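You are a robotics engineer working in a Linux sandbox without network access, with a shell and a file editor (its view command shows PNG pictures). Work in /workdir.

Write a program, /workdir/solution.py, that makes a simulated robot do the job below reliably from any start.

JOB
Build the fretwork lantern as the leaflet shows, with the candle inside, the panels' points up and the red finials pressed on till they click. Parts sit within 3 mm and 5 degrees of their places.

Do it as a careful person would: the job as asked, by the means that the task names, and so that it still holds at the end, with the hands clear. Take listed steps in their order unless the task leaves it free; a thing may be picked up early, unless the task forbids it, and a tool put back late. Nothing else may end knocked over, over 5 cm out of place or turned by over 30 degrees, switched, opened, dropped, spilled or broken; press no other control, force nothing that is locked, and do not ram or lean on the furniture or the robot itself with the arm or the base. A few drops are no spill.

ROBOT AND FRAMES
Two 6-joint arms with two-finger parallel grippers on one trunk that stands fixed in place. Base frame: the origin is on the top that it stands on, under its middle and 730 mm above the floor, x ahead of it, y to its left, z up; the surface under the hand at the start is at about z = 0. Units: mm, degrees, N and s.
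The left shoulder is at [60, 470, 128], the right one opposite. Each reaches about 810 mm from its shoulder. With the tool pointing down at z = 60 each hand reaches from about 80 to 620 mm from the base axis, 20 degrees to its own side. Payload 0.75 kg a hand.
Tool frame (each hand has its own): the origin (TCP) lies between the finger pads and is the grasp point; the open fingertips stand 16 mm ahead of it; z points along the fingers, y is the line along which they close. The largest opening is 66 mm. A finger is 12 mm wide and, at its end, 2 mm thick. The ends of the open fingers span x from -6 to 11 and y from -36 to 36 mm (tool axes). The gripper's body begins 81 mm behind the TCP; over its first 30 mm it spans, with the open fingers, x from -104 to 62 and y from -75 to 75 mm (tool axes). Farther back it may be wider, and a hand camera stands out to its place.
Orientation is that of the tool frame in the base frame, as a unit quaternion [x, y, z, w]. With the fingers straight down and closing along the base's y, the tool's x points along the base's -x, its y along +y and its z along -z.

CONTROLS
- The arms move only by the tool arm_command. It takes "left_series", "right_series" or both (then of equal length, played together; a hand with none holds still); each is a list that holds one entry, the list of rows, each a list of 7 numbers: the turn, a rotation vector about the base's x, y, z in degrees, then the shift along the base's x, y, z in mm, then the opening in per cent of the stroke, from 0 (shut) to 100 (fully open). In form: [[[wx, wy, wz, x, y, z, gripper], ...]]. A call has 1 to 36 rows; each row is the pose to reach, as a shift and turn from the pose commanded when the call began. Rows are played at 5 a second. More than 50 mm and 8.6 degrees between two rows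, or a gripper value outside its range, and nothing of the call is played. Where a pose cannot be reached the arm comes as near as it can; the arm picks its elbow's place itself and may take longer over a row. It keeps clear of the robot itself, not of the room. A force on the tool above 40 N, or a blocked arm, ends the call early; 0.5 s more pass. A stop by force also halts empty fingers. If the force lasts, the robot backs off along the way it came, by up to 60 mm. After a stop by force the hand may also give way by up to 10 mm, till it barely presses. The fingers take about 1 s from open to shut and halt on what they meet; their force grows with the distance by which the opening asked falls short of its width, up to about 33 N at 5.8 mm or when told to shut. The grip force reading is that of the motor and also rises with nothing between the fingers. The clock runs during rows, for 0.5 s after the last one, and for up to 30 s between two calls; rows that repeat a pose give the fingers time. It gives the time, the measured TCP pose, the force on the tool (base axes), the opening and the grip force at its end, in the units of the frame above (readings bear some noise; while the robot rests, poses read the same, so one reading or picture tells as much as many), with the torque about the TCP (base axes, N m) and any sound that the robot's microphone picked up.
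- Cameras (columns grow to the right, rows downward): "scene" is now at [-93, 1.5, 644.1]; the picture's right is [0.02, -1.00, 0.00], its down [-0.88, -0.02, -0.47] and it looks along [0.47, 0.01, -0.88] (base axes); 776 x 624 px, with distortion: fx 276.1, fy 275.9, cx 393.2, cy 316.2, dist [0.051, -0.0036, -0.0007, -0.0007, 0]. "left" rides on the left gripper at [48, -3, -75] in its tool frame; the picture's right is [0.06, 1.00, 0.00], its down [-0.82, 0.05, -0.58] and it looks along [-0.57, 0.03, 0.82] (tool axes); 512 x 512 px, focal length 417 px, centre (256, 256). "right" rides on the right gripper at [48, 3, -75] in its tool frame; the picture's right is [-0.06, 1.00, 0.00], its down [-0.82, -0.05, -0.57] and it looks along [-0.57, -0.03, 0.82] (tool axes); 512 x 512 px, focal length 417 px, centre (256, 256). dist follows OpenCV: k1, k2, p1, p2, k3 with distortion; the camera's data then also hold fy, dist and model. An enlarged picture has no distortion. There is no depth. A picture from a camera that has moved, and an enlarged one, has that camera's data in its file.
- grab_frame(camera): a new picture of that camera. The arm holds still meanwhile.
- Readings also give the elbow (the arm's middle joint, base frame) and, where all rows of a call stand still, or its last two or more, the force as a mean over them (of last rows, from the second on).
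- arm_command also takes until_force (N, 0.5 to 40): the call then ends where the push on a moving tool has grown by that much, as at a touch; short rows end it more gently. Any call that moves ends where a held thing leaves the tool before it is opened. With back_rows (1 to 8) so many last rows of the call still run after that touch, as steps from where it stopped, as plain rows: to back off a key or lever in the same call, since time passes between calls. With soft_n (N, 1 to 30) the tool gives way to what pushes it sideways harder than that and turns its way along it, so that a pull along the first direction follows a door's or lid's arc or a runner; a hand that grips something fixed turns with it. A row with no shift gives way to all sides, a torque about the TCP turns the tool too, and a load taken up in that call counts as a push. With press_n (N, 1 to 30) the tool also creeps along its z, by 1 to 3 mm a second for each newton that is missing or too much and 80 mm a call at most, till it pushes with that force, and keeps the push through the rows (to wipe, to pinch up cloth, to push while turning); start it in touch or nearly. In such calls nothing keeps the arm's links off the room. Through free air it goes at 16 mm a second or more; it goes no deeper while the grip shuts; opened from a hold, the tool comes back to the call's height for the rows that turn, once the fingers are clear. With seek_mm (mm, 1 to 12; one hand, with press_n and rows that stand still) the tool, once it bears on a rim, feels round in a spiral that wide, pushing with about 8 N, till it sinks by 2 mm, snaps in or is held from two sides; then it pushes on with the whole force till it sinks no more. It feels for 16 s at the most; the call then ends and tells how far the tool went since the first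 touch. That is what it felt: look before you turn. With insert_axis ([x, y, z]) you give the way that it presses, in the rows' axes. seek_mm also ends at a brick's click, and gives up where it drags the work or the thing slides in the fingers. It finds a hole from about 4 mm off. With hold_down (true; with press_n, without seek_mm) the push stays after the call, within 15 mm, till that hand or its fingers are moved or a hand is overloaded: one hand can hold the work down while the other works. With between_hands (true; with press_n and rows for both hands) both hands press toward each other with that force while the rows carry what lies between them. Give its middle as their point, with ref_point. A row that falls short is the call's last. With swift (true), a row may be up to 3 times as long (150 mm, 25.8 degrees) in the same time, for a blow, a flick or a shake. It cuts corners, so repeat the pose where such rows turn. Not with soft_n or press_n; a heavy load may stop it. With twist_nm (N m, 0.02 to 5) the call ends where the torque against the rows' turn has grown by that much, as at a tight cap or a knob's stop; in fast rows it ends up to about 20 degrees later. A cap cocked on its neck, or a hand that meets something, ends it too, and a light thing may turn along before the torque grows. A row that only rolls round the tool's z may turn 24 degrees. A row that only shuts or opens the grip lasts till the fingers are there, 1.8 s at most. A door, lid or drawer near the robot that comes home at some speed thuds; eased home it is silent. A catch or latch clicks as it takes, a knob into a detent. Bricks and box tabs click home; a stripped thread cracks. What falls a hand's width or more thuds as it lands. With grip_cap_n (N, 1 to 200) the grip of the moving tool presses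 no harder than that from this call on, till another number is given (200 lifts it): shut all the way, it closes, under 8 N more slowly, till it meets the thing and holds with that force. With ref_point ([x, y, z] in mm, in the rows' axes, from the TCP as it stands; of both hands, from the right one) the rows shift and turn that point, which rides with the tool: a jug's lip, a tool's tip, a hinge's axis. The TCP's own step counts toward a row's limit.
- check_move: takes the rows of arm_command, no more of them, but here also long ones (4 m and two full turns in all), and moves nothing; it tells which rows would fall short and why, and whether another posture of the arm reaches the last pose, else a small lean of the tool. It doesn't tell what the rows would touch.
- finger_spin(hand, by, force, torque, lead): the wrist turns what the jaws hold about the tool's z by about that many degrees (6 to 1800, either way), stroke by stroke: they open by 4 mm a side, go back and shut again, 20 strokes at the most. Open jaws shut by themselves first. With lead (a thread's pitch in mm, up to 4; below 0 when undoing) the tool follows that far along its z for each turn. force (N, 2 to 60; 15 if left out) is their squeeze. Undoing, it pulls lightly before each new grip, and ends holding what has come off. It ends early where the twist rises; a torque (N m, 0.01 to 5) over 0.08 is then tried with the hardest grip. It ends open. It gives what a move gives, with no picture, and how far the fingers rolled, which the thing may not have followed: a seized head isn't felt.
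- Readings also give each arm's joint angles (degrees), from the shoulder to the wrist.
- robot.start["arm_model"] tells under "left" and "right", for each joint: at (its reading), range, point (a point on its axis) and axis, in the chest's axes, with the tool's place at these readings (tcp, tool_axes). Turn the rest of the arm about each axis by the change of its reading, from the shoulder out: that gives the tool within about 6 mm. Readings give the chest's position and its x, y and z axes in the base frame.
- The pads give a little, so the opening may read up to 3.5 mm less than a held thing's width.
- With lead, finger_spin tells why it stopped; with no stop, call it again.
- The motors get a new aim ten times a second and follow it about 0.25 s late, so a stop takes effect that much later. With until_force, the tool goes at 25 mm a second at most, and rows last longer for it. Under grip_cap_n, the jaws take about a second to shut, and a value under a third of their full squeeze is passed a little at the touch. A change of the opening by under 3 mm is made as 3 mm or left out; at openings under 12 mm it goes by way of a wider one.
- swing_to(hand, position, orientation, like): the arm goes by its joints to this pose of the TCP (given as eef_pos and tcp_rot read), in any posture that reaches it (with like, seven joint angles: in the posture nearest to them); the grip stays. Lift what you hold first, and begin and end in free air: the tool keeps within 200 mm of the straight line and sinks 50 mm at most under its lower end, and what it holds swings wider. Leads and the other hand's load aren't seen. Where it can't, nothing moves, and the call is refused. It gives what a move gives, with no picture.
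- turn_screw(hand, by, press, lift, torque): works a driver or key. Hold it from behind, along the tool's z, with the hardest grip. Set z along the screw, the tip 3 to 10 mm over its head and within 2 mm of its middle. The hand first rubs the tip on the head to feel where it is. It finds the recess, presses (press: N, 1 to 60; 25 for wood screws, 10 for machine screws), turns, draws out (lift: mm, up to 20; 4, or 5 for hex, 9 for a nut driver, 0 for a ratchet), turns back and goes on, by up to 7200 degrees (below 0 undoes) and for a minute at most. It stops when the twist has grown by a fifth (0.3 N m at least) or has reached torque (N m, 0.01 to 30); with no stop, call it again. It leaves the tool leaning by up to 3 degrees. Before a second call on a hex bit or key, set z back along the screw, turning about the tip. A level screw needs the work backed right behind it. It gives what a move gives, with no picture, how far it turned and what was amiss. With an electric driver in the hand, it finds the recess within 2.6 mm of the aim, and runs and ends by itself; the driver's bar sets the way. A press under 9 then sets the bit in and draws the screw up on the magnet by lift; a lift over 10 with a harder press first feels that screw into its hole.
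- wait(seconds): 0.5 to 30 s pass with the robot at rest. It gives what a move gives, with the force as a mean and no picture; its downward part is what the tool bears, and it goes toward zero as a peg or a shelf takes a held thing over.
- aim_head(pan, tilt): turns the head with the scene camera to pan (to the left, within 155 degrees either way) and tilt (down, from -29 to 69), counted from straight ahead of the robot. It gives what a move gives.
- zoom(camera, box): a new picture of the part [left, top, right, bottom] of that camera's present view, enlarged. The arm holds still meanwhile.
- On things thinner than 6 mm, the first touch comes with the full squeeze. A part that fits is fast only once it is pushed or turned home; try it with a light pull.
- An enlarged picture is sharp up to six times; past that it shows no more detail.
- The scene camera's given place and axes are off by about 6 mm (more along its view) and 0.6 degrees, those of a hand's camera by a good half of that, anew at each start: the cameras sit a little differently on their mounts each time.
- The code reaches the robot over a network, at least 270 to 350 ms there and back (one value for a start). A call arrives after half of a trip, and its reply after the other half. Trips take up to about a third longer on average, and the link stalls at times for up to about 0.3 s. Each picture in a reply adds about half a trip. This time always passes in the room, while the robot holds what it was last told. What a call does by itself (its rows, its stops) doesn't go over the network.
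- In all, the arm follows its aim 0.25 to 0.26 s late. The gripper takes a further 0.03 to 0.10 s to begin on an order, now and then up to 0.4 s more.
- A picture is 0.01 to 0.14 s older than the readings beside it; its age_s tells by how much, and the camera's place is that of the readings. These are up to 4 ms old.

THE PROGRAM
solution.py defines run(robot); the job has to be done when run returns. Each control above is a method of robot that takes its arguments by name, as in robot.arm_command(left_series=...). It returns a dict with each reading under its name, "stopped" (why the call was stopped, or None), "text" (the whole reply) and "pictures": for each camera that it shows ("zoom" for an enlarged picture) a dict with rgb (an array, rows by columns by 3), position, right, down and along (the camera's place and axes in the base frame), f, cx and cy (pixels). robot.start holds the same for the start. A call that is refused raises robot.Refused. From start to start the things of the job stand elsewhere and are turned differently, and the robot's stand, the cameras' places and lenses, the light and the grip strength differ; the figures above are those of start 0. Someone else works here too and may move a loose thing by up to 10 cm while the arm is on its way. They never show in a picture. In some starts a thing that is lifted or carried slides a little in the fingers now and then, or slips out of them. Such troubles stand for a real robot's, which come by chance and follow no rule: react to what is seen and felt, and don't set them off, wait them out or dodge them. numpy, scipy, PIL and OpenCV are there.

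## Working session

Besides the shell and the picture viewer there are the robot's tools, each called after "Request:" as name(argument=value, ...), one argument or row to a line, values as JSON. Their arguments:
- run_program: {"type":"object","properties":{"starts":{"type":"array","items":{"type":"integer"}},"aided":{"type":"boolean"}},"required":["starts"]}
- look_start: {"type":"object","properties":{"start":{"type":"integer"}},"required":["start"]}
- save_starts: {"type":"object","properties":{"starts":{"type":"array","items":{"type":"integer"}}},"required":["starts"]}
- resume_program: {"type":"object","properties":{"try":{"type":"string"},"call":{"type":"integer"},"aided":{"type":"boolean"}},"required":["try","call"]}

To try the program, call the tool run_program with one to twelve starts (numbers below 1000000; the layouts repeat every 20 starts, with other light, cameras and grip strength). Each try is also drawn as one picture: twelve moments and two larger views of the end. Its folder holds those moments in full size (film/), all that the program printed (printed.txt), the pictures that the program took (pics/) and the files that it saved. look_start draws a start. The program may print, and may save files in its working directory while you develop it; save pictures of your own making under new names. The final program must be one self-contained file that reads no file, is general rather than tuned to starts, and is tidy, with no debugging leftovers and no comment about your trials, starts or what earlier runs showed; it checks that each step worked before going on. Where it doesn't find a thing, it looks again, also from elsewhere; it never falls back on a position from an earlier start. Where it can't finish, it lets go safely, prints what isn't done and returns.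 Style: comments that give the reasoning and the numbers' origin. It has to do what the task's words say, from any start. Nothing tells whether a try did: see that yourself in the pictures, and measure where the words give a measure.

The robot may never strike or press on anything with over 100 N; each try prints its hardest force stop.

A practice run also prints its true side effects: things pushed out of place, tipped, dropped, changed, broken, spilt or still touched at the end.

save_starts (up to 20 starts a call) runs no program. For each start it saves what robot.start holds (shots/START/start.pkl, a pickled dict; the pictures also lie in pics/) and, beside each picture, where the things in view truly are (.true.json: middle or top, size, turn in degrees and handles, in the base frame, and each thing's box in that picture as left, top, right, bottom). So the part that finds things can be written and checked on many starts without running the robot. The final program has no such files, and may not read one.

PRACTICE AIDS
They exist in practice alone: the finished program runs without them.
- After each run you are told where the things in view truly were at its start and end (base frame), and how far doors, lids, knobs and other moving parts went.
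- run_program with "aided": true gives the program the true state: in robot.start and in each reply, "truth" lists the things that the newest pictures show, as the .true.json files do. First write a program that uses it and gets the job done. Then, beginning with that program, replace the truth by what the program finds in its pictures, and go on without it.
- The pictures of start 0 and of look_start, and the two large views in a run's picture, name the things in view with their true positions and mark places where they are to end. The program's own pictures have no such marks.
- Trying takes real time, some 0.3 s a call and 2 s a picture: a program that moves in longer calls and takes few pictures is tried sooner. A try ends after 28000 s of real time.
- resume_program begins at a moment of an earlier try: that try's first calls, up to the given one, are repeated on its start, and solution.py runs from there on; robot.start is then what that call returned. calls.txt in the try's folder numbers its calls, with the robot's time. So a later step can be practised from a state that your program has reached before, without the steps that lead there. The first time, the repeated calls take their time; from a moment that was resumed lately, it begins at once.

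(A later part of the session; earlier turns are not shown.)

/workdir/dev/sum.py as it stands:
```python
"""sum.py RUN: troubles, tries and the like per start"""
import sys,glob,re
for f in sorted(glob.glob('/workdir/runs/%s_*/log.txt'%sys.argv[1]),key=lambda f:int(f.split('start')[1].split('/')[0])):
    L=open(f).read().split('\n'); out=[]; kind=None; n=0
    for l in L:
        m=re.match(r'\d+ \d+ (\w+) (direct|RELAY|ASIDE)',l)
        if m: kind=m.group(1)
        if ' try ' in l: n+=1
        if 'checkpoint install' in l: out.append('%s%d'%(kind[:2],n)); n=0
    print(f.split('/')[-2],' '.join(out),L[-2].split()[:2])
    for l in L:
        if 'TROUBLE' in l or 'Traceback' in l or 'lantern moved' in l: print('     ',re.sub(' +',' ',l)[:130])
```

Request:
run_program(
  starts=[83,85,99,90,97,87,73,74,76,78],
)

```text
start 83: the program ran to its end; ended at 1299 s after 560 calls; force stops 0; side effects: none; picture: runs/045_start83/film.png
truly, at the start (base frame, mm): lantern foot middle [228.0, 40.0, 11.0], turned -85.0 degrees; grooved post middle [173.0, 336.0, 75.0], turned 0.0 degrees; fretwork panel middle [303.0, 322.0, 56.0], turned 0.0 degrees; grooved post middle [173.0, 282.0, 75.0], turned 90.0 degrees; fretwork panel middle [303.0, 268.0, 56.0], turned 0.0 degrees; grooved post middle [173.0, 228.0, 75.0], turned -90.0 degrees; fretwork panel middle [303.0, 218.0, 56.0], turned 0.0 degrees; grooved post middle [173.0, 174.0, 75.0], turned 0.0 degrees; fretwork panel middle [303.0, 168.0, 56.0], turned 0.0 degrees; brass candle cup middle [177.0, -354.0, 7.0], turned -34.0 degrees; votive candle middle [339.0, -47.0, 20.0], turned 141.0 degrees; lantern roof middle [348.0, -155.0, 17.0], turned -90.0 degrees; brass cowl middle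 [20.0, -289.0, 20.0], turned 144.0 degrees; wooden finial middle [98.0, -332.0, 12.0], turned -17.0 degrees; wooden finial middle [27.0, -76.0, 12.0], turned -121.0 degrees; wooden finial middle [82.0, -84.0, 12.0], turned 78.0 degrees
truly, at the end (base frame, mm): lantern foot middle [252.0, 42.0, 11.0], turned -110.0 degrees; grooved post middle [193.0, 14.0, 77.0], turned 160.0 degrees; fretwork panel middle [296.0, 26.0, 74.0], turned 70.0 degrees; grooved post middle [225.0, 101.0, 77.0], turned 70.0 degrees; fretwork panel middle [268.0, 85.0, 74.0], turned -20.0 degrees; grooved post middle [280.0, -17.0, 77.0], turned -110.0 degrees; fretwork panel middle [209.0, 57.0, 74.0], turned -110.0 degrees; grooved post middle [311.0, 70.0, 77.0], turned -20.0 degrees; fretwork panel middle [237.0, -2.0, 74.0], turned 160.0 degrees; brass candle cup middle [253.0, 42.0, 24.0], turned -83.0 degrees; votive candle middle [253.0, 43.0, 40.0], turned 135.0 degrees; lantern roof middle [252.0, 42.0, 132.0], turned 160.0 degrees; brass cowl middle [252.0, 42.0, 150.0], turned 93.0 degrees; wooden finial middle [311.0, 70.0, 149.0], turned -144.0 degrees; wooden finial middle [193.0, 14.0, 149.0], turned 175.0 degrees; wooden finial middle [225.0, 101.0, 149.0], turned 27.0 degrees
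The lantern is built.

start 85: the program ran to its end; ended at 1338 s after 584 calls; force stops 0; side effects: none; picture: runs/045_start85/film.png
truly, at the start (base frame, mm): lantern foot middle [108.0, 209.0, 11.0], turned 134.0 degrees; grooved post middle [223.0, 286.0, 75.0], turned 0.0 degrees; fretwork panel middle [353.0, 272.0, 56.0], turned 0.0 degrees; grooved post middle [223.0, 232.0, 75.0], turned 90.0 degrees; fretwork panel middle [353.0, 218.0, 56.0], turned 0.0 degrees; grooved post middle [223.0, 178.0, 75.0], turned -90.0 degrees; fretwork panel middle [353.0, 168.0, 56.0], turned 0.0 degrees; grooved post middle [223.0, 124.0, 75.0], turned 0.0 degrees; fretwork panel middle [353.0, 118.0, 56.0], turned 0.0 degrees; brass candle cup middle [241.0, -238.0, 7.0], turned 68.0 degrees; votive candle middle [386.0, -37.0, 20.0], turned 10.0 degrees; lantern roof middle [398.0, -205.0, 17.0], turned -90.0 degrees; brass cowl middle [91.0, -244.0, 20.0], turned 33.0 degrees; wooden finial middle [300.0, -401.0, 12.0], turned 104.0 degrees; wooden finial middle [326.0, 63.0, 12.0], turned -43.0 degrees; wooden finial middle [257.0, 38.0, 12.0], turned -90.0 degrees
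truly, at the end (base frame, mm): lantern foot middle [301.0, 18.0, 11.0], turned -110.0 degrees; grooved post middle [273.0, 77.0, 77.0], turned 70.0 degrees; fretwork panel middle [285.0, -25.0, 74.0], turned 160.0 degrees; grooved post middle [242.0, -9.0, 77.0], turned 160.0 degrees; fretwork panel middle [344.0, 1.0, 74.0], turned 70.0 degrees; grooved post middle [360.0, 45.0, 77.0], turned -20.0 degrees; fretwork panel middle [316.0, 61.0, 74.0], turned -20.0 degrees; grooved post middle [328.0, -41.0, 77.0], turned -110.0 degrees; fretwork panel middle [258.0, 34.0, 74.0], turned -110.0 degrees; votive candle middle [302.0, 19.0, 40.0], turned 35.0 degrees; lantern roof middle [301.0, 18.0, 132.0], turned -20.0 degrees; brass cowl middle [301.0, 18.0, 150.0], turned -62.0 degrees; wooden finial middle [273.0, 77.0, 149.0], turned 128.0 degrees; wooden finial middle [360.0, 45.0, 149.0], turned 71.0 degrees; wooden finial middle [242.0, -9.0, 149.0], turned 10.0 degrees; wooden finial middle [328.0, -42.0, 149.0], turned -88.0 degrees
Trouble: the right arm was stopped: stopped in row 7 (right hand): the held thing left the tool; the commanded pose is now the measured one.
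The lantern is built.

start 99: the program ran to its end; ended at 1593 s after 735 calls; force stops 0; side effects: none; picture: runs/045_start99/film.png
truly, at the start (base frame, mm): lantern foot middle [52.0, 224.0, 11.0], turned -52.0 degrees; grooved post middle [223.0, 286.0, 75.0], turned 0.0 degrees; fretwork panel middle [353.0, 272.0, 56.0], turned 0.0 degrees; grooved post middle [223.0, 232.0, 75.0], turned 90.0 degrees; fretwork panel middle [353.0, 218.0, 56.0], turned 0.0 degrees; grooved post middle [223.0, 178.0, 75.0], turned -90.0 degrees; fretwork panel middle [353.0, 168.0, 56.0], turned 0.0 degrees; grooved post middle [223.0, 124.0, 75.0], turned 0.0 degrees; fretwork panel middle [353.0, 118.0, 56.0], turned 0.0 degrees; brass candle cup middle [146.0, -179.0, 7.0], turned -38.0 degrees; votive candle middle [368.0, 27.0, 20.0], turned 7.0 degrees; lantern roof middle [405.0, -176.0, 16.0], turned -89.0 degrees; brass cowl middle [255.0, -340.0, 20.0], turned 111.0 degrees; wooden finial middle [233.0, -101.0, 12.0], turned 58.0 degrees; wooden finial middle [381.0, -77.0, 12.0], turned 130.0 degrees; wooden finial middle [288.0, 43.0, 12.0], turned 124.0 degrees
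truly, at the end (base frame, mm): lantern foot middle [292.0, 14.0, 11.0], turned -32.0 degrees; grooved post middle [307.0, -50.0, 77.0], turned -122.0 degrees; fretwork panel middle [332.0, -11.0, 74.0], turned 58.0 degrees; grooved post middle [229.0, -2.0, 77.0], turned 148.0 degrees; fretwork panel middle [316.0, 53.0, 74.0], turned -32.0 degrees; grooved post middle [356.0, 29.0, 77.0], turned -32.0 degrees; fretwork panel middle [253.0, 37.0, 74.0], turned -122.0 degrees; grooved post middle [277.0, 77.0, 77.0], turned 58.0 degrees; fretwork panel middle [268.0, -26.0, 74.0], turned 148.0 degrees; brass candle cup middle [292.0, 13.0, 24.0], turned -86.0 degrees; votive candle middle [292.0, 14.0, 40.0], turned 19.0 degrees; lantern roof middle [293.0, 13.0, 132.0], turned 58.0 degrees; brass cowl middle [293.0, 12.0, 150.0], turned 154.0 degrees; wooden finial middle [356.0, 29.0, 149.0], turned -3.0 degrees; wooden finial middle [307.0, -50.0, 149.0], turned 131.0 degrees; wooden finial middle [277.0, 77.0, 149.0], turned 87.0 degrees
Trouble: the right arm was stopped: stopped in row 8 (right hand): the held thing left the tool; the commanded pose is now the measured one.
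The lantern is built.

start 90: the program ran to its end; ended at 2304 s after 1232 calls; force stops 1, the hardest at 42 N; side effects: lantern panel is still touched; lantern post is still touched; picture: runs/045_start90/film.png
truly, at the start (base frame, mm): lantern foot middle [246.0, 8.0, 11.0], turned -93.0 degrees; grooved post middle [173.0, 336.0, 75.0], turned 0.0 degrees; fretwork panel middle [303.0, 322.0, 56.0], turned 0.0 degrees; grooved post middle [173.0, 282.0, 75.0], turned 90.0 degrees; fretwork panel middle [303.0, 268.0, 56.0], turned 0.0 degrees; grooved post middle [173.0, 228.0, 75.0], turned -90.0 degrees; fretwork panel middle [303.0, 218.0, 56.0], turned 0.0 degrees; grooved post middle [173.0, 174.0, 75.0], turned 0.0 degrees; fretwork panel middle [303.0, 168.0, 56.0], turned 0.0 degrees; brass candle cup middle [42.0, -166.0, 7.0], turned -49.0 degrees; votive candle middle [383.0, 9.0, 20.0], turned 137.0 degrees; lantern roof middle [348.0, -155.0, 17.0], turned -90.0 degrees; brass cowl middle [207.0, -284.0, 20.0], turned -100.0 degrees; wooden finial middle [230.0, -186.0, 12.0], turned 90.0 degrees; wooden finial middle [116.0, 14.0, 12.0], turned -22.0 degrees; wooden finial middle [76.0, -34.0, 12.0], turned 59.0 degrees
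truly, at the end (base frame, mm): lantern foot middle [305.0, 256.0, 33.0], turned 0.0 degrees; grooved post middle [359.0, 209.0, 101.0], turned -90.0 degrees; fretwork panel middle [304.0, 302.0, 96.0], turned 179.0 degrees; grooved post middle [253.0, 211.0, 102.0], turned -90.0 degrees; fretwork panel middle [254.0, 257.0, 97.0], turned 89.0 degrees; grooved post middle [351.0, 302.0, 99.0], turned 0.0 degrees; fretwork panel middle [307.0, 211.0, 98.0], turned -1.0 degrees; grooved post middle [254.0, 303.0, 100.0], turned 90.0 degrees; fretwork panel middle [302.0, 166.0, 56.0], turned 0.0 degrees; votive candle middle [304.0, 258.0, 62.0], turned -114.0 degrees; lantern roof middle [348.0, -155.0, 17.0], turned -90.0 degrees; brass cowl middle [207.0, -284.0, 20.0], turned -100.0 degrees; wooden finial middle [230.0, -186.0, 12.0], turned 90.0 degrees; wooden finial middle [421.0, 304.0, 12.0], turned -23.0 degrees; wooden finial middle [76.0, -34.0, 12.0], turned 59.0 degrees; wooden finial middle [20.0, -249.0, 12.0], turned -154.0 degrees
Trouble: the panel won't go into its place.
Trouble: the panel won't go into its place.
Trouble: the panel has caught on something.
Trouble: the panel has swung round in the fingers.
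Trouble: the panel won't go into its place.
Trouble: the lantern isn't where it was.
Trouble: the panel has swung round in the fingers.
Trouble: the lantern isn't where it was.
Trouble: the left arm was stopped: stopped in row 7 (left hand): the force on the tool passed its limit at 42 N (the readings are from after the stop); the commanded pose is now the measured one.
Trouble: the panel can't be put in its place as it is held.
Not yet built in: panel (2), roof (1), finial (4), cowl (1)

start 97: the program ran to its end; ended at 1490 s after 680 calls; force stops 0; side effects: none; picture: runs/045_start97/film.png
truly, at the start (base frame, mm): lantern foot middle [228.0, 48.0, 11.0], turned -88.0 degrees; grooved post middle [173.0, 336.0, 75.0], turned 0.0 degrees; fretwork panel middle [303.0, 322.0, 56.0], turned 0.0 degrees; grooved post middle [173.0, 282.0, 75.0], turned 90.0 degrees; fretwork panel middle [303.0, 268.0, 56.0], turned 0.0 degrees; grooved post middle [173.0, 228.0, 75.0], turned -90.0 degrees; fretwork panel middle [303.0, 218.0, 56.0], turned 0.0 degrees; grooved post middle [173.0, 174.0, 75.0], turned 0.0 degrees; fretwork panel middle [303.0, 168.0, 56.0], turned 0.0 degrees; brass candle cup middle [376.0, 14.0, 7.0], turned 176.0 degrees; votive candle middle [377.0, 99.0, 20.0], turned -10.0 degrees; lantern roof middle [345.0, -183.0, 17.0], turned -84.0 degrees; brass cowl middle [305.0, -318.0, 20.0], turned -30.0 degrees; wooden finial middle [-29.0, -212.0, 12.0], turned -125.0 degrees; wooden finial middle [100.0, -144.0, 12.0], turned 0.0 degrees; wooden finial middle [112.0, 4.0, 12.0], turned -107.0 degrees
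truly, at the end (base frame, mm): lantern foot middle [254.0, 39.0, 11.0], turned -109.0 degrees; grooved post middle [196.0, 11.0, 77.0], turned 161.0 degrees; fretwork panel middle [297.0, 23.0, 74.0], turned 71.0 degrees; grooved post middle [226.0, 98.0, 77.0], turned 71.0 degrees; fretwork panel middle [269.0, 82.0, 74.0], turned -19.0 degrees; grooved post middle [282.0, -20.0, 77.0], turned -109.0 degrees; fretwork panel middle [211.0, 54.0, 74.0], turned -109.0 degrees; grooved post middle [313.0, 67.0, 77.0], turned -19.0 degrees; fretwork panel middle [239.0, -5.0, 74.0], turned 161.0 degrees; brass candle cup middle [254.0, 39.0, 24.0], turned 173.0 degrees; votive candle middle [254.0, 40.0, 40.0], turned 15.0 degrees; lantern roof middle [255.0, 39.0, 132.0], turned -109.0 degrees; brass cowl middle [255.0, 38.0, 150.0], turned 15.0 degrees; wooden finial middle [196.0, 11.0, 149.0], turned 175.0 degrees; wooden finial middle [226.0, 98.0, 149.0], turned -64.0 degrees; wooden finial middle [282.0, -20.0, 149.0], turned 39.0 degrees
Trouble: the right arm was stopped: stopped in row 9 (right hand): the held thing left the tool; the commanded pose is now the measured one.
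Trouble: the right arm was stopped: stopped in row 8 (right hand): the held thing left the tool; the commanded pose is now the measured one.
The lantern is built.

start 87: the program ran to its end; ended at 1282 s after 584 calls; force stops 0; side effects: none; picture: runs/045_start87/film.png
truly, at the start (base frame, mm): lantern foot middle [175.0, -36.0, 11.0], turned 37.0 degrees; grooved post middle [173.0, 336.0, 75.0], turned 0.0 degrees; fretwork panel middle [303.0, 322.0, 56.0], turned 0.0 degrees; grooved post middle [173.0, 282.0, 75.0], turned 90.0 degrees; fretwork panel middle [303.0, 268.0, 56.0], turned 0.0 degrees; grooved post middle [173.0, 228.0, 75.0], turned -90.0 degrees; fretwork panel middle [303.0, 218.0, 56.0], turned 0.0 degrees; grooved post middle [173.0, 174.0, 75.0], turned 0.0 degrees; fretwork panel middle [303.0, 168.0, 56.0], turned 0.0 degrees; brass candle cup middle [203.0, -280.0, 7.0], turned 0.0 degrees; votive candle middle [109.0, -173.0, 20.0], turned 37.0 degrees; lantern roof middle [359.0, -154.0, 17.0], turned -94.0 degrees; brass cowl middle [272.0, -381.0, 20.0], turned 103.0 degrees; wooden finial middle [-10.0, -204.0, 12.0], turned -68.0 degrees; wooden finial middle [18.0, 91.0, 12.0], turned 13.0 degrees; wooden finial middle [47.0, -130.0, 12.0], turned 5.0 degrees
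truly, at the end (base frame, mm): lantern foot middle [259.0, 44.0, 11.0], turned 71.0 degrees; grooved post middle [230.0, 102.0, 77.0], turned 71.0 degrees; grooved post middle [287.0, -15.0, 77.0], turned -109.0 degrees; fretwork panel middle [215.0, 59.0, 74.0], turned -109.0 degrees; grooved post middle [200.0, 16.0, 77.0], turned 161.0 degrees; fretwork panel middle [244.0, 0.0, 74.0], turned 160.0 degrees; lantern roof middle [259.0, 44.0, 132.0], turned -109.0 degrees; brass cowl middle [259.0, 45.0, 150.0], turned 160.0 degrees; wooden finial middle [231.0, 102.0, 149.0], turned -130.0 degrees; wooden finial middle [200.0, 16.0, 149.0], turned -6.0 degrees; wooden finial middle [317.0, 72.0, 149.0], turned -46.0 degrees; wooden finial middle [287.0, -15.0, 149.0], turned -84.0 degrees
The lantern is built.

start 73: the program ran to its end; ended at 1473 s after 671 calls; force stops 0; side effects: none; picture: runs/045_start73/film.png
truly, at the start (base frame, mm): lantern foot middle [336.0, 64.0, 11.0], turned -158.0 degrees; grooved post middle [273.0, 336.0, 75.0], turned 0.0 degrees; fretwork panel middle [403.0, 322.0, 56.0], turned 0.0 degrees; grooved post middle [273.0, 282.0, 75.0], turned 90.0 degrees; fretwork panel middle [403.0, 268.0, 56.0], turned 0.0 degrees; grooved post middle [273.0, 228.0, 75.0], turned -90.0 degrees; fretwork panel middle [403.0, 218.0, 56.0], turned 0.0 degrees; grooved post middle [273.0, 174.0, 75.0], turned 0.0 degrees; fretwork panel middle [403.0, 168.0, 56.0], turned 0.0 degrees; brass candle cup middle [489.0, -244.0, 7.0], turned 71.0 degrees; votive candle middle [348.0, -134.0, 20.0], turned 60.0 degrees; lantern roof middle [466.0, -129.0, 16.0], turned -91.0 degrees; brass cowl middle [174.0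, -157.0, 20.0], turned -175.0 degrees; wooden finial middle [342.0, -219.0, 12.0], turned -159.0 degrees; wooden finial middle [239.0, -74.0, 12.0], turned -40.0 degrees; wooden finial middle [126.0, -242.0, 12.0], turned -131.0 degrees
truly, at the end (base frame, mm): lantern foot middle [282.0, 63.0, 11.0], turned 169.0 degrees; grooved post middle [318.0, 9.0, 77.0], turned -101.0 degrees; fretwork panel middle [237.0, 70.0, 74.0], turned -101.0 degrees; grooved post middle [228.0, 26.0, 77.0], turned 169.0 degrees; fretwork panel middle [273.0, 17.0, 74.0], turned 169.0 degrees; grooved post middle [245.0, 116.0, 77.0], turned 79.0 degrees; lantern roof middle [282.0, 63.0, 132.0], turned -101.0 degrees; brass cowl middle [282.0, 62.0, 150.0], turned 176.0 degrees; wooden finial middle [318.0, 9.0, 149.0], turned -123.0 degrees; wooden finial middle [228.0, 26.0, 149.0], turned -18.0 degrees; wooden finial middle [245.0, 116.0, 149.0], turned -172.0 degrees; wooden finial middle [336.0, 99.0, 149.0], turned 107.0 degrees; sliding fretwork lid middle [156.0, 790.0, 22.0], turned -90.0 degrees
The lantern is built.

start 74: the program ran to its end; ended at 1228 s after 537 calls; force stops 0; side effects: none; picture: runs/045_start74/film.png
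truly, at the start (base frame, mm): lantern foot middle [318.0, 47.0, 11.0], turned -3.0 degrees; grooved post middle [173.0, 336.0, 75.0], turned 0.0 degrees; fretwork panel middle [303.0, 322.0, 56.0], turned 0.0 degrees; grooved post middle [173.0, 282.0, 75.0], turned 90.0 degrees; fretwork panel middle [303.0, 268.0, 56.0], turned 0.0 degrees; grooved post middle [173.0, 228.0, 75.0], turned -90.0 degrees; fretwork panel middle [303.0, 218.0, 56.0], turned 0.0 degrees; grooved post middle [173.0, 174.0, 75.0], turned 0.0 degrees; fretwork panel middle [303.0, 168.0, 56.0], turned 0.0 degrees; brass candle cup middle [213.0, -175.0, 7.0], turned 151.0 degrees; votive candle middle [8.0, -204.0, 20.0], turned -136.0 degrees; lantern roof middle [333.0, -125.0, 14.0], turned -98.0 degrees; brass cowl middle [295.0, -285.0, 20.0], turned -13.0 degrees; wooden finial middle [197.0, -95.0, 12.0], turned -52.0 degrees; wooden finial middle [159.0, -267.0, 12.0], turned -49.0 degrees; wooden finial middle [43.0, -286.0, 12.0], turned -20.0 degrees
truly, at the end (base frame, mm): lantern foot middle [253.0, 51.0, 11.0], turned -20.0 degrees; grooved post middle [313.0, 79.0, 77.0], turned -20.0 degrees; fretwork panel middle [296.0, 36.0, 74.0], turned 69.0 degrees; grooved post middle [226.0, 111.0, 77.0], turned 70.0 degrees; fretwork panel middle [269.0, 95.0, 74.0], turned -20.0 degrees; grooved post middle [280.0, -8.0, 77.0], turned -111.0 degrees; fretwork panel middle [210.0, 68.0, 74.0], turned -111.0 degrees; grooved post middle [194.0, 24.0, 77.0], turned 160.0 degrees; fretwork panel middle [237.0, 9.0, 74.0], turned 160.0 degrees; brass candle cup middle [254.0, 52.0, 24.0], turned 129.0 degrees; votive candle middle [253.0, 53.0, 40.0], turned 158.0 degrees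; lantern roof middle [253.0, 51.0, 132.0], turned 160.0 degrees; brass cowl middle [252.0, 51.0, 150.0], turned 27.0 degrees; wooden finial middle [313.0, 79.0, 149.0], turned -72.0 degrees; wooden finial middle [280.0, -8.0, 149.0], turned -100.0 degrees; wooden finial middle [226.0, 111.0, 149.0], turned -101.0 degrees
The lantern is built.

start 76: the program ran to its end; ended at 1410 s after 628 calls; force stops 0; side effects: none; picture: runs/045_start76/film.png
truly, at the start (base frame, mm): lantern foot middle [425.0, 59.0, 11.0], turned -135.0 degrees; grooved post middle [273.0, 336.0, 75.0], turned 0.0 degrees; fretwork panel middle [403.0, 322.0, 56.0], turned 0.0 degrees; grooved post middle [273.0, 282.0, 75.0], turned 90.0 degrees; fretwork panel middle [403.0, 268.0, 56.0], turned 0.0 degrees; grooved post middle [273.0, 228.0, 75.0], turned -90.0 degrees; fretwork panel middle [403.0, 218.0, 56.0], turned 0.0 degrees; grooved post middle [273.0, 174.0, 75.0], turned 0.0 degrees; fretwork panel middle [403.0, 168.0, 56.0], turned 0.0 degrees; brass candle cup middle [247.0, -177.0, 7.0], turned 96.0 degrees; votive candle middle [234.0, -12.0, 20.0], turned -171.0 degrees; lantern roof middle [396.0, -149.0, 15.0], turned -117.0 degrees; brass cowl middle [108.0, -247.0, 20.0], turned 141.0 degrees; wooden finial middle [190.0, 128.0, 12.0], turned 171.0 degrees; wooden finial middle [219.0, -264.0, 12.0], turned 5.0 degrees; wooden finial middle [285.0, 110.0, 12.0], turned 96.0 degrees
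truly, at the end (base frame, mm): lantern foot middle [245.0, 51.0, 11.0], turned 161.0 degrees; grooved post middle [187.0, 23.0, 77.0], turned 161.0 degrees; fretwork panel middle [289.0, 37.0, 74.0], turned 71.0 degrees; grooved post middle [217.0, 110.0, 77.0], turned 71.0 degrees; grooved post middle [273.0, -7.0, 77.0], turned -109.0 degrees; fretwork panel middle [203.0, 67.0, 74.0], turned 71.0 degrees; fretwork panel middle [230.0, 7.0, 74.0], turned -19.0 degrees; votive candle middle [245.0, 52.0, 40.0], turned 154.0 degrees; lantern roof middle [245.0, 52.0, 132.0], turned 161.0 degrees; brass cowl middle [245.0, 52.0, 150.0], turned 78.0 degrees; wooden finial middle [217.0, 110.0, 149.0], turned -139.0 degrees; wooden finial middle [273.0, -7.0, 149.0], turned -17.0 degrees; wooden finial middle [304.0, 79.0, 149.0], turned 33.0 degrees; wooden finial middle [187.0, 23.0, 149.0], turned 94.0 degrees; sliding fretwork lid middle [156.0, 790.0, 22.0], turned -90.0 degrees
The lantern is built.

start 78: the program ran to its end; ended at 1361 s after 605 calls; force stops 0; side effects: none; picture: runs/045_start78/film.png
truly, at the start (base frame, mm): lantern foot middle [220.0, 38.0, 11.0], turned -117.0 degrees; grooved post middle [173.0, 336.0, 75.0], turned 0.0 degrees; fretwork panel middle [303.0, 322.0, 56.0], turned 0.0 degrees; grooved post middle [173.0, 282.0, 75.0], turned 90.0 degrees; fretwork panel middle [303.0, 268.0, 56.0], turned 0.0 degrees; grooved post middle [173.0, 228.0, 75.0], turned -90.0 degrees; fretwork panel middle [303.0, 218.0, 56.0], turned 0.0 degrees; grooved post middle [173.0, 174.0, 75.0], turned 0.0 degrees; fretwork panel middle [303.0, 168.0, 56.0], turned 0.0 degrees; brass candle cup middle [362.0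, -46.0, 7.0], turned 12.0 degrees; votive candle middle [178.0, -112.0, 20.0], turned 91.0 degrees; lantern roof middle [348.0, -155.0, 17.0], turned -90.0 degrees; brass cowl middle [402.0, -356.0, 20.0], turned 122.0 degrees; wooden finial middle [81.0, -108.0, 12.0], turned 146.0 degrees; wooden finial middle [177.0, -390.0, 12.0], turned -29.0 degrees; wooden finial middle [252.0, -261.0, 12.0], turned -121.0 degrees
truly, at the end (base frame, mm): lantern foot middle [253.0, 43.0, 11.0], turned -111.0 degrees; grooved post middle [312.0, 70.0, 77.0], turned -20.0 degrees; fretwork panel middle [296.0, 27.0, 74.0], turned 70.0 degrees; grooved post middle [226.0, 103.0, 77.0], turned 70.0 degrees; fretwork panel middle [269.0, 86.0, 74.0], turned -21.0 degrees; grooved post middle [280.0, -16.0, 77.0], turned -110.0 degrees; fretwork panel middle [209.0, 60.0, 74.0], turned -110.0 degrees; grooved post middle [194.0, 16.0, 77.0], turned 160.0 degrees; fretwork panel middle [237.0, 0.0, 74.0], turned 159.0 degrees; brass candle cup middle [253.0, 43.0, 24.0], turned 21.0 degrees; votive candle middle [254.0, 43.0, 40.0], turned 71.0 degrees; lantern roof middle [253.0, 43.0, 132.0], turned -20.0 degrees; brass cowl middle [254.0, 44.0, 150.0], turned -169.0 degrees; wooden finial middle [226.0, 103.0, 149.0], turned 95.0 degrees; wooden finial middle [194.0, 16.0, 149.0], turned -63.0 degrees; wooden finial middle [312.0, 70.0, 149.0], turned -66.0 degrees
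The lantern is built.
```

```bash
cd /workdir; python3 dev/sum.py 045 | cut -c1-250; dev/lg 045 90 0 9999 | grep -n "panel direct\|TROUBLE\|SLID\|lookout\|moved\|calibrated\|site" | cut -c1-200 | head -70
```

```text
045_start73 cu1 ca1 po1 po3 po2 po2 pa2 pa3 pa2 pa2 ro1 fi4 fi1 fi1 fi2 co1 ['671', '1472']
045_start74 cu1 ca1 po2 po1 po2 po1 pa1 pa1 pa1 pa1 ro1 fi1 fi1 fi1 fi1 co1 ['537', '1228']
045_start76 cu1 ca1 po1 po3 po1 po2 pa3 pa1 pa1 pa2 ro1 fi1 fi1 fi1 fi1 co1 ['628', '1410']
045_start78 cu1 ca1 po2 po2 po3 po2 pa1 pa1 pa2 pa1 ro1 fi4 fi1 fi2 fi1 co1 ['605', '1360']
045_start83 cu1 ca1 po3 po1 po2 po1 pa1 pa1 pa2 pa1 ro1 fi1 fi1 fi1 fi1 co1 ['560', '1299']
045_start85 cu1 ca1 po1 po1 po1 po1 pa1 pa1 pa1 pa1 ro2 fi1 fi1 fi1 fi1 co1 ['584', '1338']
      544 1250 TROUBLE the right arm was stopped: stopped in row 7 (right hand): the held thing left the tool; the commanded pose is now
045_start87 cu1 ca1 po2 po1 po1 po1 pa1 pa1 pa2 pa3 ro2 fi1 fi1 fi1 fi1 co1 ['584', '1282']
045_start90 cu1 ca1 po4 po1 po3 po3 pa2 pa1 ['1232', '2304']
      509 1044 TROUBLE the panel won't go into its place
      627 1227 TROUBLE the panel won't go into its place
      704 1370 TROUBLE the panel has caught on something
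      716 1394 lantern moved [-12.88 -26.03 0.3 0.01 -0.03 8.99]
      811 1554 TROUBLE the panel has swung round in the fingers
      948 1792 TROUBLE the panel won't go into its place
      1033 1934 TROUBLE the lantern isn't where it was
      1045 1957 lantern moved [ -9.53 -19.91 0.2 0.03 -0.12 3.57]
      1134 2123 TROUBLE the panel has swung round in the fingers
      1224 2274 TROUBLE the lantern isn't where it was
045_start97 cu1 ca1 po1 po3 po1 po1 pa4 pa1 pa1 pa1 ro1 fi1 fi3 fi1 fi2 co1 ['680', '1490']
      83 218 TROUBLE the right arm was stopped: stopped in row 9 (right hand): the held thing left the tool; the commanded pose is now t
      638 1396 TROUBLE the right arm was stopped: stopped in row 8 (right hand): the held thing left the tool; the commanded pose is now
045_start99 cu1 ca1 po5 po2 po2 po1 pa1 pa1 pa5 pa3 ro1 fi1 fi1 fi1 fi1 co1 ['735', '1592']
      630 1369 TROUBLE the right arm was stopped: stopped in row 8 (right hand): the held thing left the tool; the commanded pose is now
1:46 126 calibrated [253.5, 5.7, -0.0, -0.0, -0.0, -3.5] [-14.87 9.14 -2.94 0.24 0.24 0.95] [9, 6] [0.73 0.21 -0.32 0.57 -4.63 0.51 -6.17 -6.46 10.58 0.17 0.34 0.07 -3.82 2.09 0.12] [-0.79 -0.37 0.4 -
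2:53 126 site [270.0, 40.0, 0.0, 0.0, 0.0, 70.0] [inf, 7.6, 17.6] foot [253.5, 5.7, -0.0, -0.0, -0.0, -3.5]
11:105 278 calibrated [271.2, 42.3, 0.1, 0.0, -0.0, -110.0] [-0.38 -0.1 -0.05 0.01 -0.02 -0.01] [11, 12] [0.68 0.23 -0.31 0.58 -4.64 0.5 -6.27 -6.46 10.35 0.18 0.36 0.07 -3.87 1.83 0.05] [-0.85 -0.32 
12:105 278 site [271.2, 42.3, 0.1, 0.0, -0.0, -110.0] [5.0, 7.0, 17.0] foot [271.2, 42.3, 0.1, 0.0, -0.0, -110.0]
36:188 445 lookout -0.91 [72.28 -267.85 163.66] 15
76:312 672 panel direct left 0.8 lean 10 [314.3, 316.6, 3.8, -2.9, 0.4, -0.5] [313.7, 26.0, 22.0, 0.0, 0.0, 70.4]
79:322 700 lookout -1.03 [149.16 -213.26 173.37] 15
97:357 764 panel direct left 0.3 lean 10 [311.9, 265.8, 4.9, 1.9, 0.8, -0.5] [285.9, 84.5, 22.0, 0.0, 0.0, -19.7]
100:368 798 lookout -1.77 [-46.99 -284.66 86.1 ] 23
111:390 842 panel direct left 0.3 lean 10 [311.9, 216.3, 4.5, 2.1, 0.5, -0.6] [227.2, 56.7, 22.0, -0.0, -0.0, -109.8]
114:399 871 lookout -1.47 [221.07 -241.12 162.86] 22
155:509 1044 TROUBLE the panel won't go into its place
156:521 1064 lookout -1.25 [155.3 -254.95 105.13] 16
197:627 1227 TROUBLE the panel won't go into its place
198:646 1264 panel direct left 0.4 lean 10 [309.9, 166.0, 5.3, 2.1, 0.7, -0.6] [227.6, 56.9, 22.0, -0.0, -0.0, -109.9]
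201:654 1285 lookout -1.51 [207.7 -200.17 129.01] 12
226:704 1370 TROUBLE the panel has caught on something
228:716 1394 lantern moved [-12.88 -26.03 0.3 0.01 -0.03 8.99]
229:718 1413 lookout -1.34 [178.99 -191.45 95.5 ] 23
264:811 1554 TROUBLE the panel has swung round in the fingers
265:829 1594 panel direct left 0.6 lean 0 [313.7, 216.5, 4.7, 2.2, -0.4, -0.8] [213.3, 23.9, 22.0, -0.0, -0.0, -101.1]
268:837 1615 lookout -1.51 [213.82 -161.78 116.34] 14
309:948 1792 TROUBLE the panel won't go into its place
310:960 1816 lookout -1.42 [206.83 -208.36 86.52] 11
339:1033 1934 TROUBLE the lantern isn't where it was
341:1045 1957 lantern moved [-9.53 -19.91 0.2 0.03 -0.12 3.57]
342:1053 1986 panel direct left 0.9 lean 10 [313.9, 216.5, 4.7, 2.5, -0.3, -0.9] [203.6, 1.1, 22.0, -0.0, -0.0, -97.5]
345:1062 2008 lookout -1.04 [241.64 -186.92 227.48] 13
372:1134 2123 TROUBLE the panel has swung round in the fingers
373:1146 2151 lookout -1.28 [229.58 -174.08 127.9 ] 16
397:1213 2252 SLID 0.95 [0.03 -1.06 -4.63 1.21 -0.22 0.19]
406:1224 2274 TROUBLE the lantern isn't where it was
```

```bash
cd /workdir; dev/lg 045 90 312 445 all | grep -v settle | cut -c1-190 | head -70; echo; dev/lg 045 90 646 716 all | grep -v settle| cut -c1-190 | tail -32
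```

```text
312 672 left at 0.92 335 [0.11 0.24 -0.12 0.12 0.09 0.22] 2
312 672 checkpoint install6
312 672 panel direct left 0.8 lean 10 [314.3, 316.6, 3.8, -2.9, 0.4, -0.5] [313.7, 26.0, 22.0, 0.0, 0.0, 70.4]
314 680 seen 1.0 [-0.26 0.89 0.45 0.47 -0.37 -0.31]
321 693 hold [0.82 0.73 -1.3 0.18 -0.06 0.11] 2.9
322 700 lookout -1.03 [149.16 -213.26 173.37] 15
326 708 reg 0.88/363 [-0.17 -0.08 -0.06] 0.92/831 [-0.56 -0.19 0.28] 0.87/930 [0.09 0.01 0.13]
326 708 guides [-0.14 -0.33 -0.13 -0.33]
326 708 aim 0 miss [-0.12 2.72 24.94] turn [0.87 0.5 -0.02] reg [0.04 -0.43 -0.15]
333 720 reg 0.92/268 [-0.23 -0.11 0.04] 0.92/718 [-0.41 -0.28 0.43] 0.86/906 [-0.06 -0.06 0.54]
333 720 guides [-0.37 -0.52 -0.07 -0.37]
333 720 try 1 miss [1.39 -0.77 0.14] 0.3 turn [-0.39 -0.24 -0.06] F [-0.6, 0.2, 2.0] reg [-0.18 -0.46 -0.02]
337 726 reg 0.90/273 [0.18 -0.38 -0.02] 0.93/763 [-0.51 -0.25 0.23] 0.87/921 [0.09 0.01 0.16]
337 726 guides [-0.15 -0.27 -0.12 -0.36]
337 726 aim 1 miss [2.18 -2.57 8.83] turn [-0.92 -0.35 -0.14] reg [0.23 -0.58 -0.07]
344 738 reg 0.92/235 [0.1 0.21 0.09] 0.93/703 [-0.3 0.03 0.54] 0.87/901 [0.05 -0.01 0.29]
344 738 guides [-0.21 -0.26 -0.12 -0.37]
344 738 try 2 miss [0.51 0.73 -5.51] -5.4 turn [0.14 -0.01 0.16] F [1.9, -3.0, 0.8] reg [0.14 -0.04 0.05]
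345 743 lower 85 0.0 [-0.4 -1.64 84.6 -0.06 0.03 -0.09] [1.3, -2.4, -0.1]
346 747 lower 57 0.0 [0.29 -0.89 57.19 -0.16 -0.01 0.01] [2.0, -3.1, 0.4]
347 751 lower 29 0.0 [0.21 -1.84 33.72 -0.49 -0.12 0.08] [0.3, -1.4, 0.2]
350 751 reg 0.52/115 [-0.1 0.02 0.2 ] 0.94/596 [0.24 0.01 0.97] 0.71/775 [-0.38 -0.08 0.7 ]
350 751 looked [0.86 -1.06 34.28] 0.8
351 756 lower 29 8.0 [-0.07 -1.83 24.2 -0.34 -0.09 -0.17] [0.3, -2.0, 0.3]
352 760 lower 0 3.0 [-0.46 -1.53 0.6 -0.51 -0.18 -0.23] [-0.4, 1.2, 0.2]
357 764 reg 0.90/271 [-0.2 -0.03 0.07] 0.95/604 [0.01 0.11 0.59] 0.85/766 [-0.23 -0.05 0.93]
357 764 left at 0.96 183 [-1.19 0.59 0.02 0.06 0.03 0.14] 3
357 764 checkpoint install7
357 764 panel direct left 0.3 lean 10 [311.9, 265.8, 4.9, 1.9, 0.8, -0.5] [285.9, 84.5, 22.0, 0.0, 0.0, -19.7]
360 779 seen 0.99 [1.38 1.8 -0.96 0.59 -0.65 -0.42]
367 793 hold [-0.52 0.61 0.8 0.24 -0.28 0.14] 2.9
368 798 lookout -1.77 [-46.99 -284.66 86.1 ] 23
372 804 reg 0.91/506 [-0.33 0.18 0.63] 0.90/605 [-0.21 -0.56 0.27] 0.86/929 [-0.23 -0.05 0.79]
372 804 guides [-0.11 -0.26 0.25 -0.1 ]
372 804 aim 0 miss [-1.91 0.36 27.5 ] turn [0.86 0.54 -0. ] reg [-0.49 0.17 0.64]
381 820 reg 0.87/405 [-0.21 0.53 0.37] 0.89/590 [-0.31 -0.63 0.47] 0.85/892 [-0.16 -0.05 0.92]
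381 820 guides [0.12 -0.19 0.25 -0.04]
381 820 try 1 miss [0.2 -0.79 -3.86] -3.7 turn [-0.14 -0.18 0.09] F [0.8, -1.8, -0.2] reg [-0.37 0.48 0.41]
382 826 lower 87 0.0 [0.41 -1.47 88.06 -0.28 -0.14 -0.01] [-0.5, -0.3, 0.2]
383 830 lower 59 0.0 [-0.42 -0.33 59.39 -0.17 -0.01 0.21] [-1.3, 0.9, -0.4]
384 834 lower 31 0.0 [-0.33 0. 32.86 -0.19 -0.05 -0.16] [-2.0, 2.0, -1.2]
385 838 lower 0 3.0 [-0.12 -1.19 -0.07 -0.28 -0.03 -0.15] [0.1, -0.1, 2.8]
390 842 reg 0.80/348 [-0.4 0.04 0.03] 0.89/558 [-0.21 -0.47 0.5 ] 0.83/768 [-0.22 -0.05 0.77]
390 842 left at 0.96 133 [0.06 0.73 -0.2 -0.05 0.15 -0.15] 3
390 842 checkpoint install8
390 842 panel direct left 0.3 lean 10 [311.9, 216.3, 4.5, 2.1, 0.5, -0.6] [227.2, 56.7, 22.0, -0.0, -0.0, -109.8]
393 853 seen 1.0 [0.96 1.18 -0.73 0.39 -0.44 -0.31]
398 863 hold [-1.31 -2.61 -0.6 2.02 -0.5 0.36] 2.9
399 871 lookout -1.47 [221.07 -241.12 162.86] 22
403 878 reg 0.89/262 [-0.91 -0.01 0.68] 0.93/735 [-0.24 0.24 0.57] 0.85/700 [-0.29 -0.03 0.79]
403 878 guides [0.24 -0.03 0.23 -0.1 ]
403 878 aim 0 miss [2.25 -0.42 24.79] turn [-0.18 -1.43 -0.16] reg [-0.73 0.09 0.72]
412 895 reg 0.83/220 [-0.66 -0.24 0.35] 0.93/710 [-0.34 0.12 0.16] 0.85/567 [0.19 0.01 -0.29]
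412 895 guides [0.23 -0.06 0.28 0.07]
412 895 try 1 miss [-1.6 -0.37 0.2 ] 0.4 turn [-0.46 -0.39 0.54] F [-0.6, -0.9, 3.6] reg [-0.22 -0.45 0.53]
416 900 reg 0.86/209 [-1.21 -0.11 0.34] 0.92/725 [-0.27 -0.05 0.26] 0.87/593 [-0.26 -0.03 0.75]
416 900 guides [0.27 -0.07 0.2 0.03]
416 900 aim 1 miss [-1.93 1.26 4.22] turn [-0.03 -0.25 -0.08] reg [-0.88 0.01 0.44]
423 911 reg 0.90/197 [-0.83 -0.11 0.59] 0.93/691 [-0.46 0.14 0.19] 0.84/588 [0.22 0.05 -0.55]
423 911 guides [0.2 -0.11 0.41 0.04]
423 911 try 2 miss [0.22 -0.35 -0.05] 0.3 turn [-0.56 -0.25 0.51] F [0.6, -1.6, 3.6] reg [-0.65 -0.44 0.69]
427 916 reg 0.91/213 [-1.04 -0.18 0.58] 0.91/722 [-0.32 0.07 0.31] 0.86/632 [-0.29 -0.06 0.91]
427 916 guides [0.25 -0.04 0.23 -0. ]
427 916 aim 2 miss [-0.75 -1.19 4.51] turn [-0.46 -0.1 0.24] reg [-0.8 -0.05 0.64]
432 924 reg 0.82/211 [-0.6 -0.34 0.23] 0.93/706 [-0.46 0.07 0.08] 0.81/581 [0.47 0.05 -1.06]
432 924 guides [0.19 -0.06 0.41 0.02]
432 924 try 3 miss [-0.14 -1.26 0.39] 0.7 turn [-0.69 -0.52 1.11] F [0.5, -3.2, 6.0] reg [-0.31 -0.85 0.39]
436 929 reg 0.89/211 [-0.98 -0.16 0.45] 0.92/718 [-0.35 -0.03 0.23] 0.85/611 [-0.25 -0.04 0.7 ]
436 929 guides [0.26 -0.06 0.21 0.04]
436 929 aim 3 miss [-0.57 -0.6 3.74] turn [-0.49 -0.22 0.3 ] reg [-0.74 -0.04 0.52]

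658 1293 guides [0.27 0.04 0.12 -0.06]
658 1293 aim 0 miss [-1.33 1.38 30.05] turn [0.17 0.22 0.25] reg [-0.59 0.47 0.74]
667 1309 reg 0.86/203 [-1.06 0.37 0.62] 0.92/607 [-0.11 0.06 0.41] 0.87/577 [-0.77 0. 1.77]
667 1309 guides [0.3 -0.02 0.09 0.06]
667 1309 try 1 miss [-1.2 -0.04 0.32] 0.8 turn [-0.85 -0.17 0.44] F [0.2, -1.8, 2.4] reg [-0.77 0.65 0.68]
671 1314 reg 0.87/194 [-0.78 0.22 0.58] 0.92/626 [-0.19 0.04 0.43] 0.85/587 [-0.77 -0. 1.73]
671 1314 guides [0.28 -0.01 0.11 0.05]
671 1314 aim 1 miss [-2.73 1.38 3.89] turn [-0.52 0.01 0.55] reg [-0.52 0.36 0.65]
678 1326 reg 0.87/194 [-0.39 0.02 0.58] 0.92/605 [-0.25 0.1 0.27] 0.84/579 [-0.07 0.03 0.3 ]
678 1326 guides [0.23 -0.07 0.25 0.1 ]
678 1326 try 2 miss [-0.8 -0.29 0.2 ] 0.5 turn [-0.58 -0.34 0.64] F [-0.3, -2.5, 4.2] reg [-0.06 -0.3 0.73]
682 1330 reg 0.89/192 [-0.98 0.12 0.52] 0.94/621 [-0.25 0.18 0.33] 0.86/595 [-0.63 -0.03 1.59]
682 1330 guides [0.28 -0.02 0.12 0.07]
682 1330 aim 2 miss [-1.83 1.29 3.1 ] turn [-0.23 0.07 0.13] reg [-0.68 0.23 0.61]
689 1343 reg 0.67/193 [-0.6 0.38 0.21] 0.85/616 [0.74 -0.34 1.18] 0.71/556 [-0.26 0.11 0.72]
689 1343 guides [0.27 0.07 -3.2 0.3 ]
689 1343 try 3 miss [-0.3 -2.22 -6.44] -6.2 turn [-0.52 -0.28 0.19] F [1.4, -2.4, 0.7] reg [-0.51 0.39 0.24]
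690 1348 lower 85 0.0 [-0.06 -0.65 85.17 -0.22 0.09 0.27] [-0.7, 1.9, -1.5]
691 1352 lower 57 0.0 [-0.16 -1.88 58.1 -0.35 -0.04 0.26] [-0.9, 1.3, -1.1]
692 1356 lower 29 0.0 [1.32 -3.06 30.93 -0.69 -0.18 0.38] [1.6, -3.1, 1.9]
693 1360 lower 0 3.0 [2.3 -3.96 8.81 -1.09 -0.58 0.03] [-0.1, 0.5, 10.5]
696 1360 reg 0.67/84 [-0.68 0.59 0.22] 0.43/567 [0.26 -0.24 0.48] 0.37/257 [0.03 -0.55 -0.03]
696 1360 looked [-0.06 -3.55 9.2 ] 0.8
697 1365 lower 0 8.0 [2.97 -5.08 6.69 -1.54 -0.7 -0.02] [-1.2, 3.0, 9.2]
700 1365 reg 0.61/85 [-1.09 -0.61 -0.12] 0.46/554 [-0.31 -0.27 0.3 ] 0.35/245 [0.1 -0.85 0.03]
700 1365 looked [0.3 -3.4 6.66] 1.4
701 1370 lower 0 14.0 [2.21 -5.2 3.87 -1.55 -0.65 -0.28] [-1.1, 3.0, 12.9]
704 1370 reg 0.60/82 [-0.48 0.77 -0.36] 0.42/579 [0.22 -0.24 0.09] 0.28/213 [0.04 -1.36 -0.02]
704 1370 looked [0.3 -4.17 4.43] 1.8
704 1370 TROUBLE the panel has caught on something
708 1387 ! arm_command None ['heard: thud, thud']
716 1394 lantern moved [-12.88 -26.03 0.3 0.01 -0.03 8.99]
```

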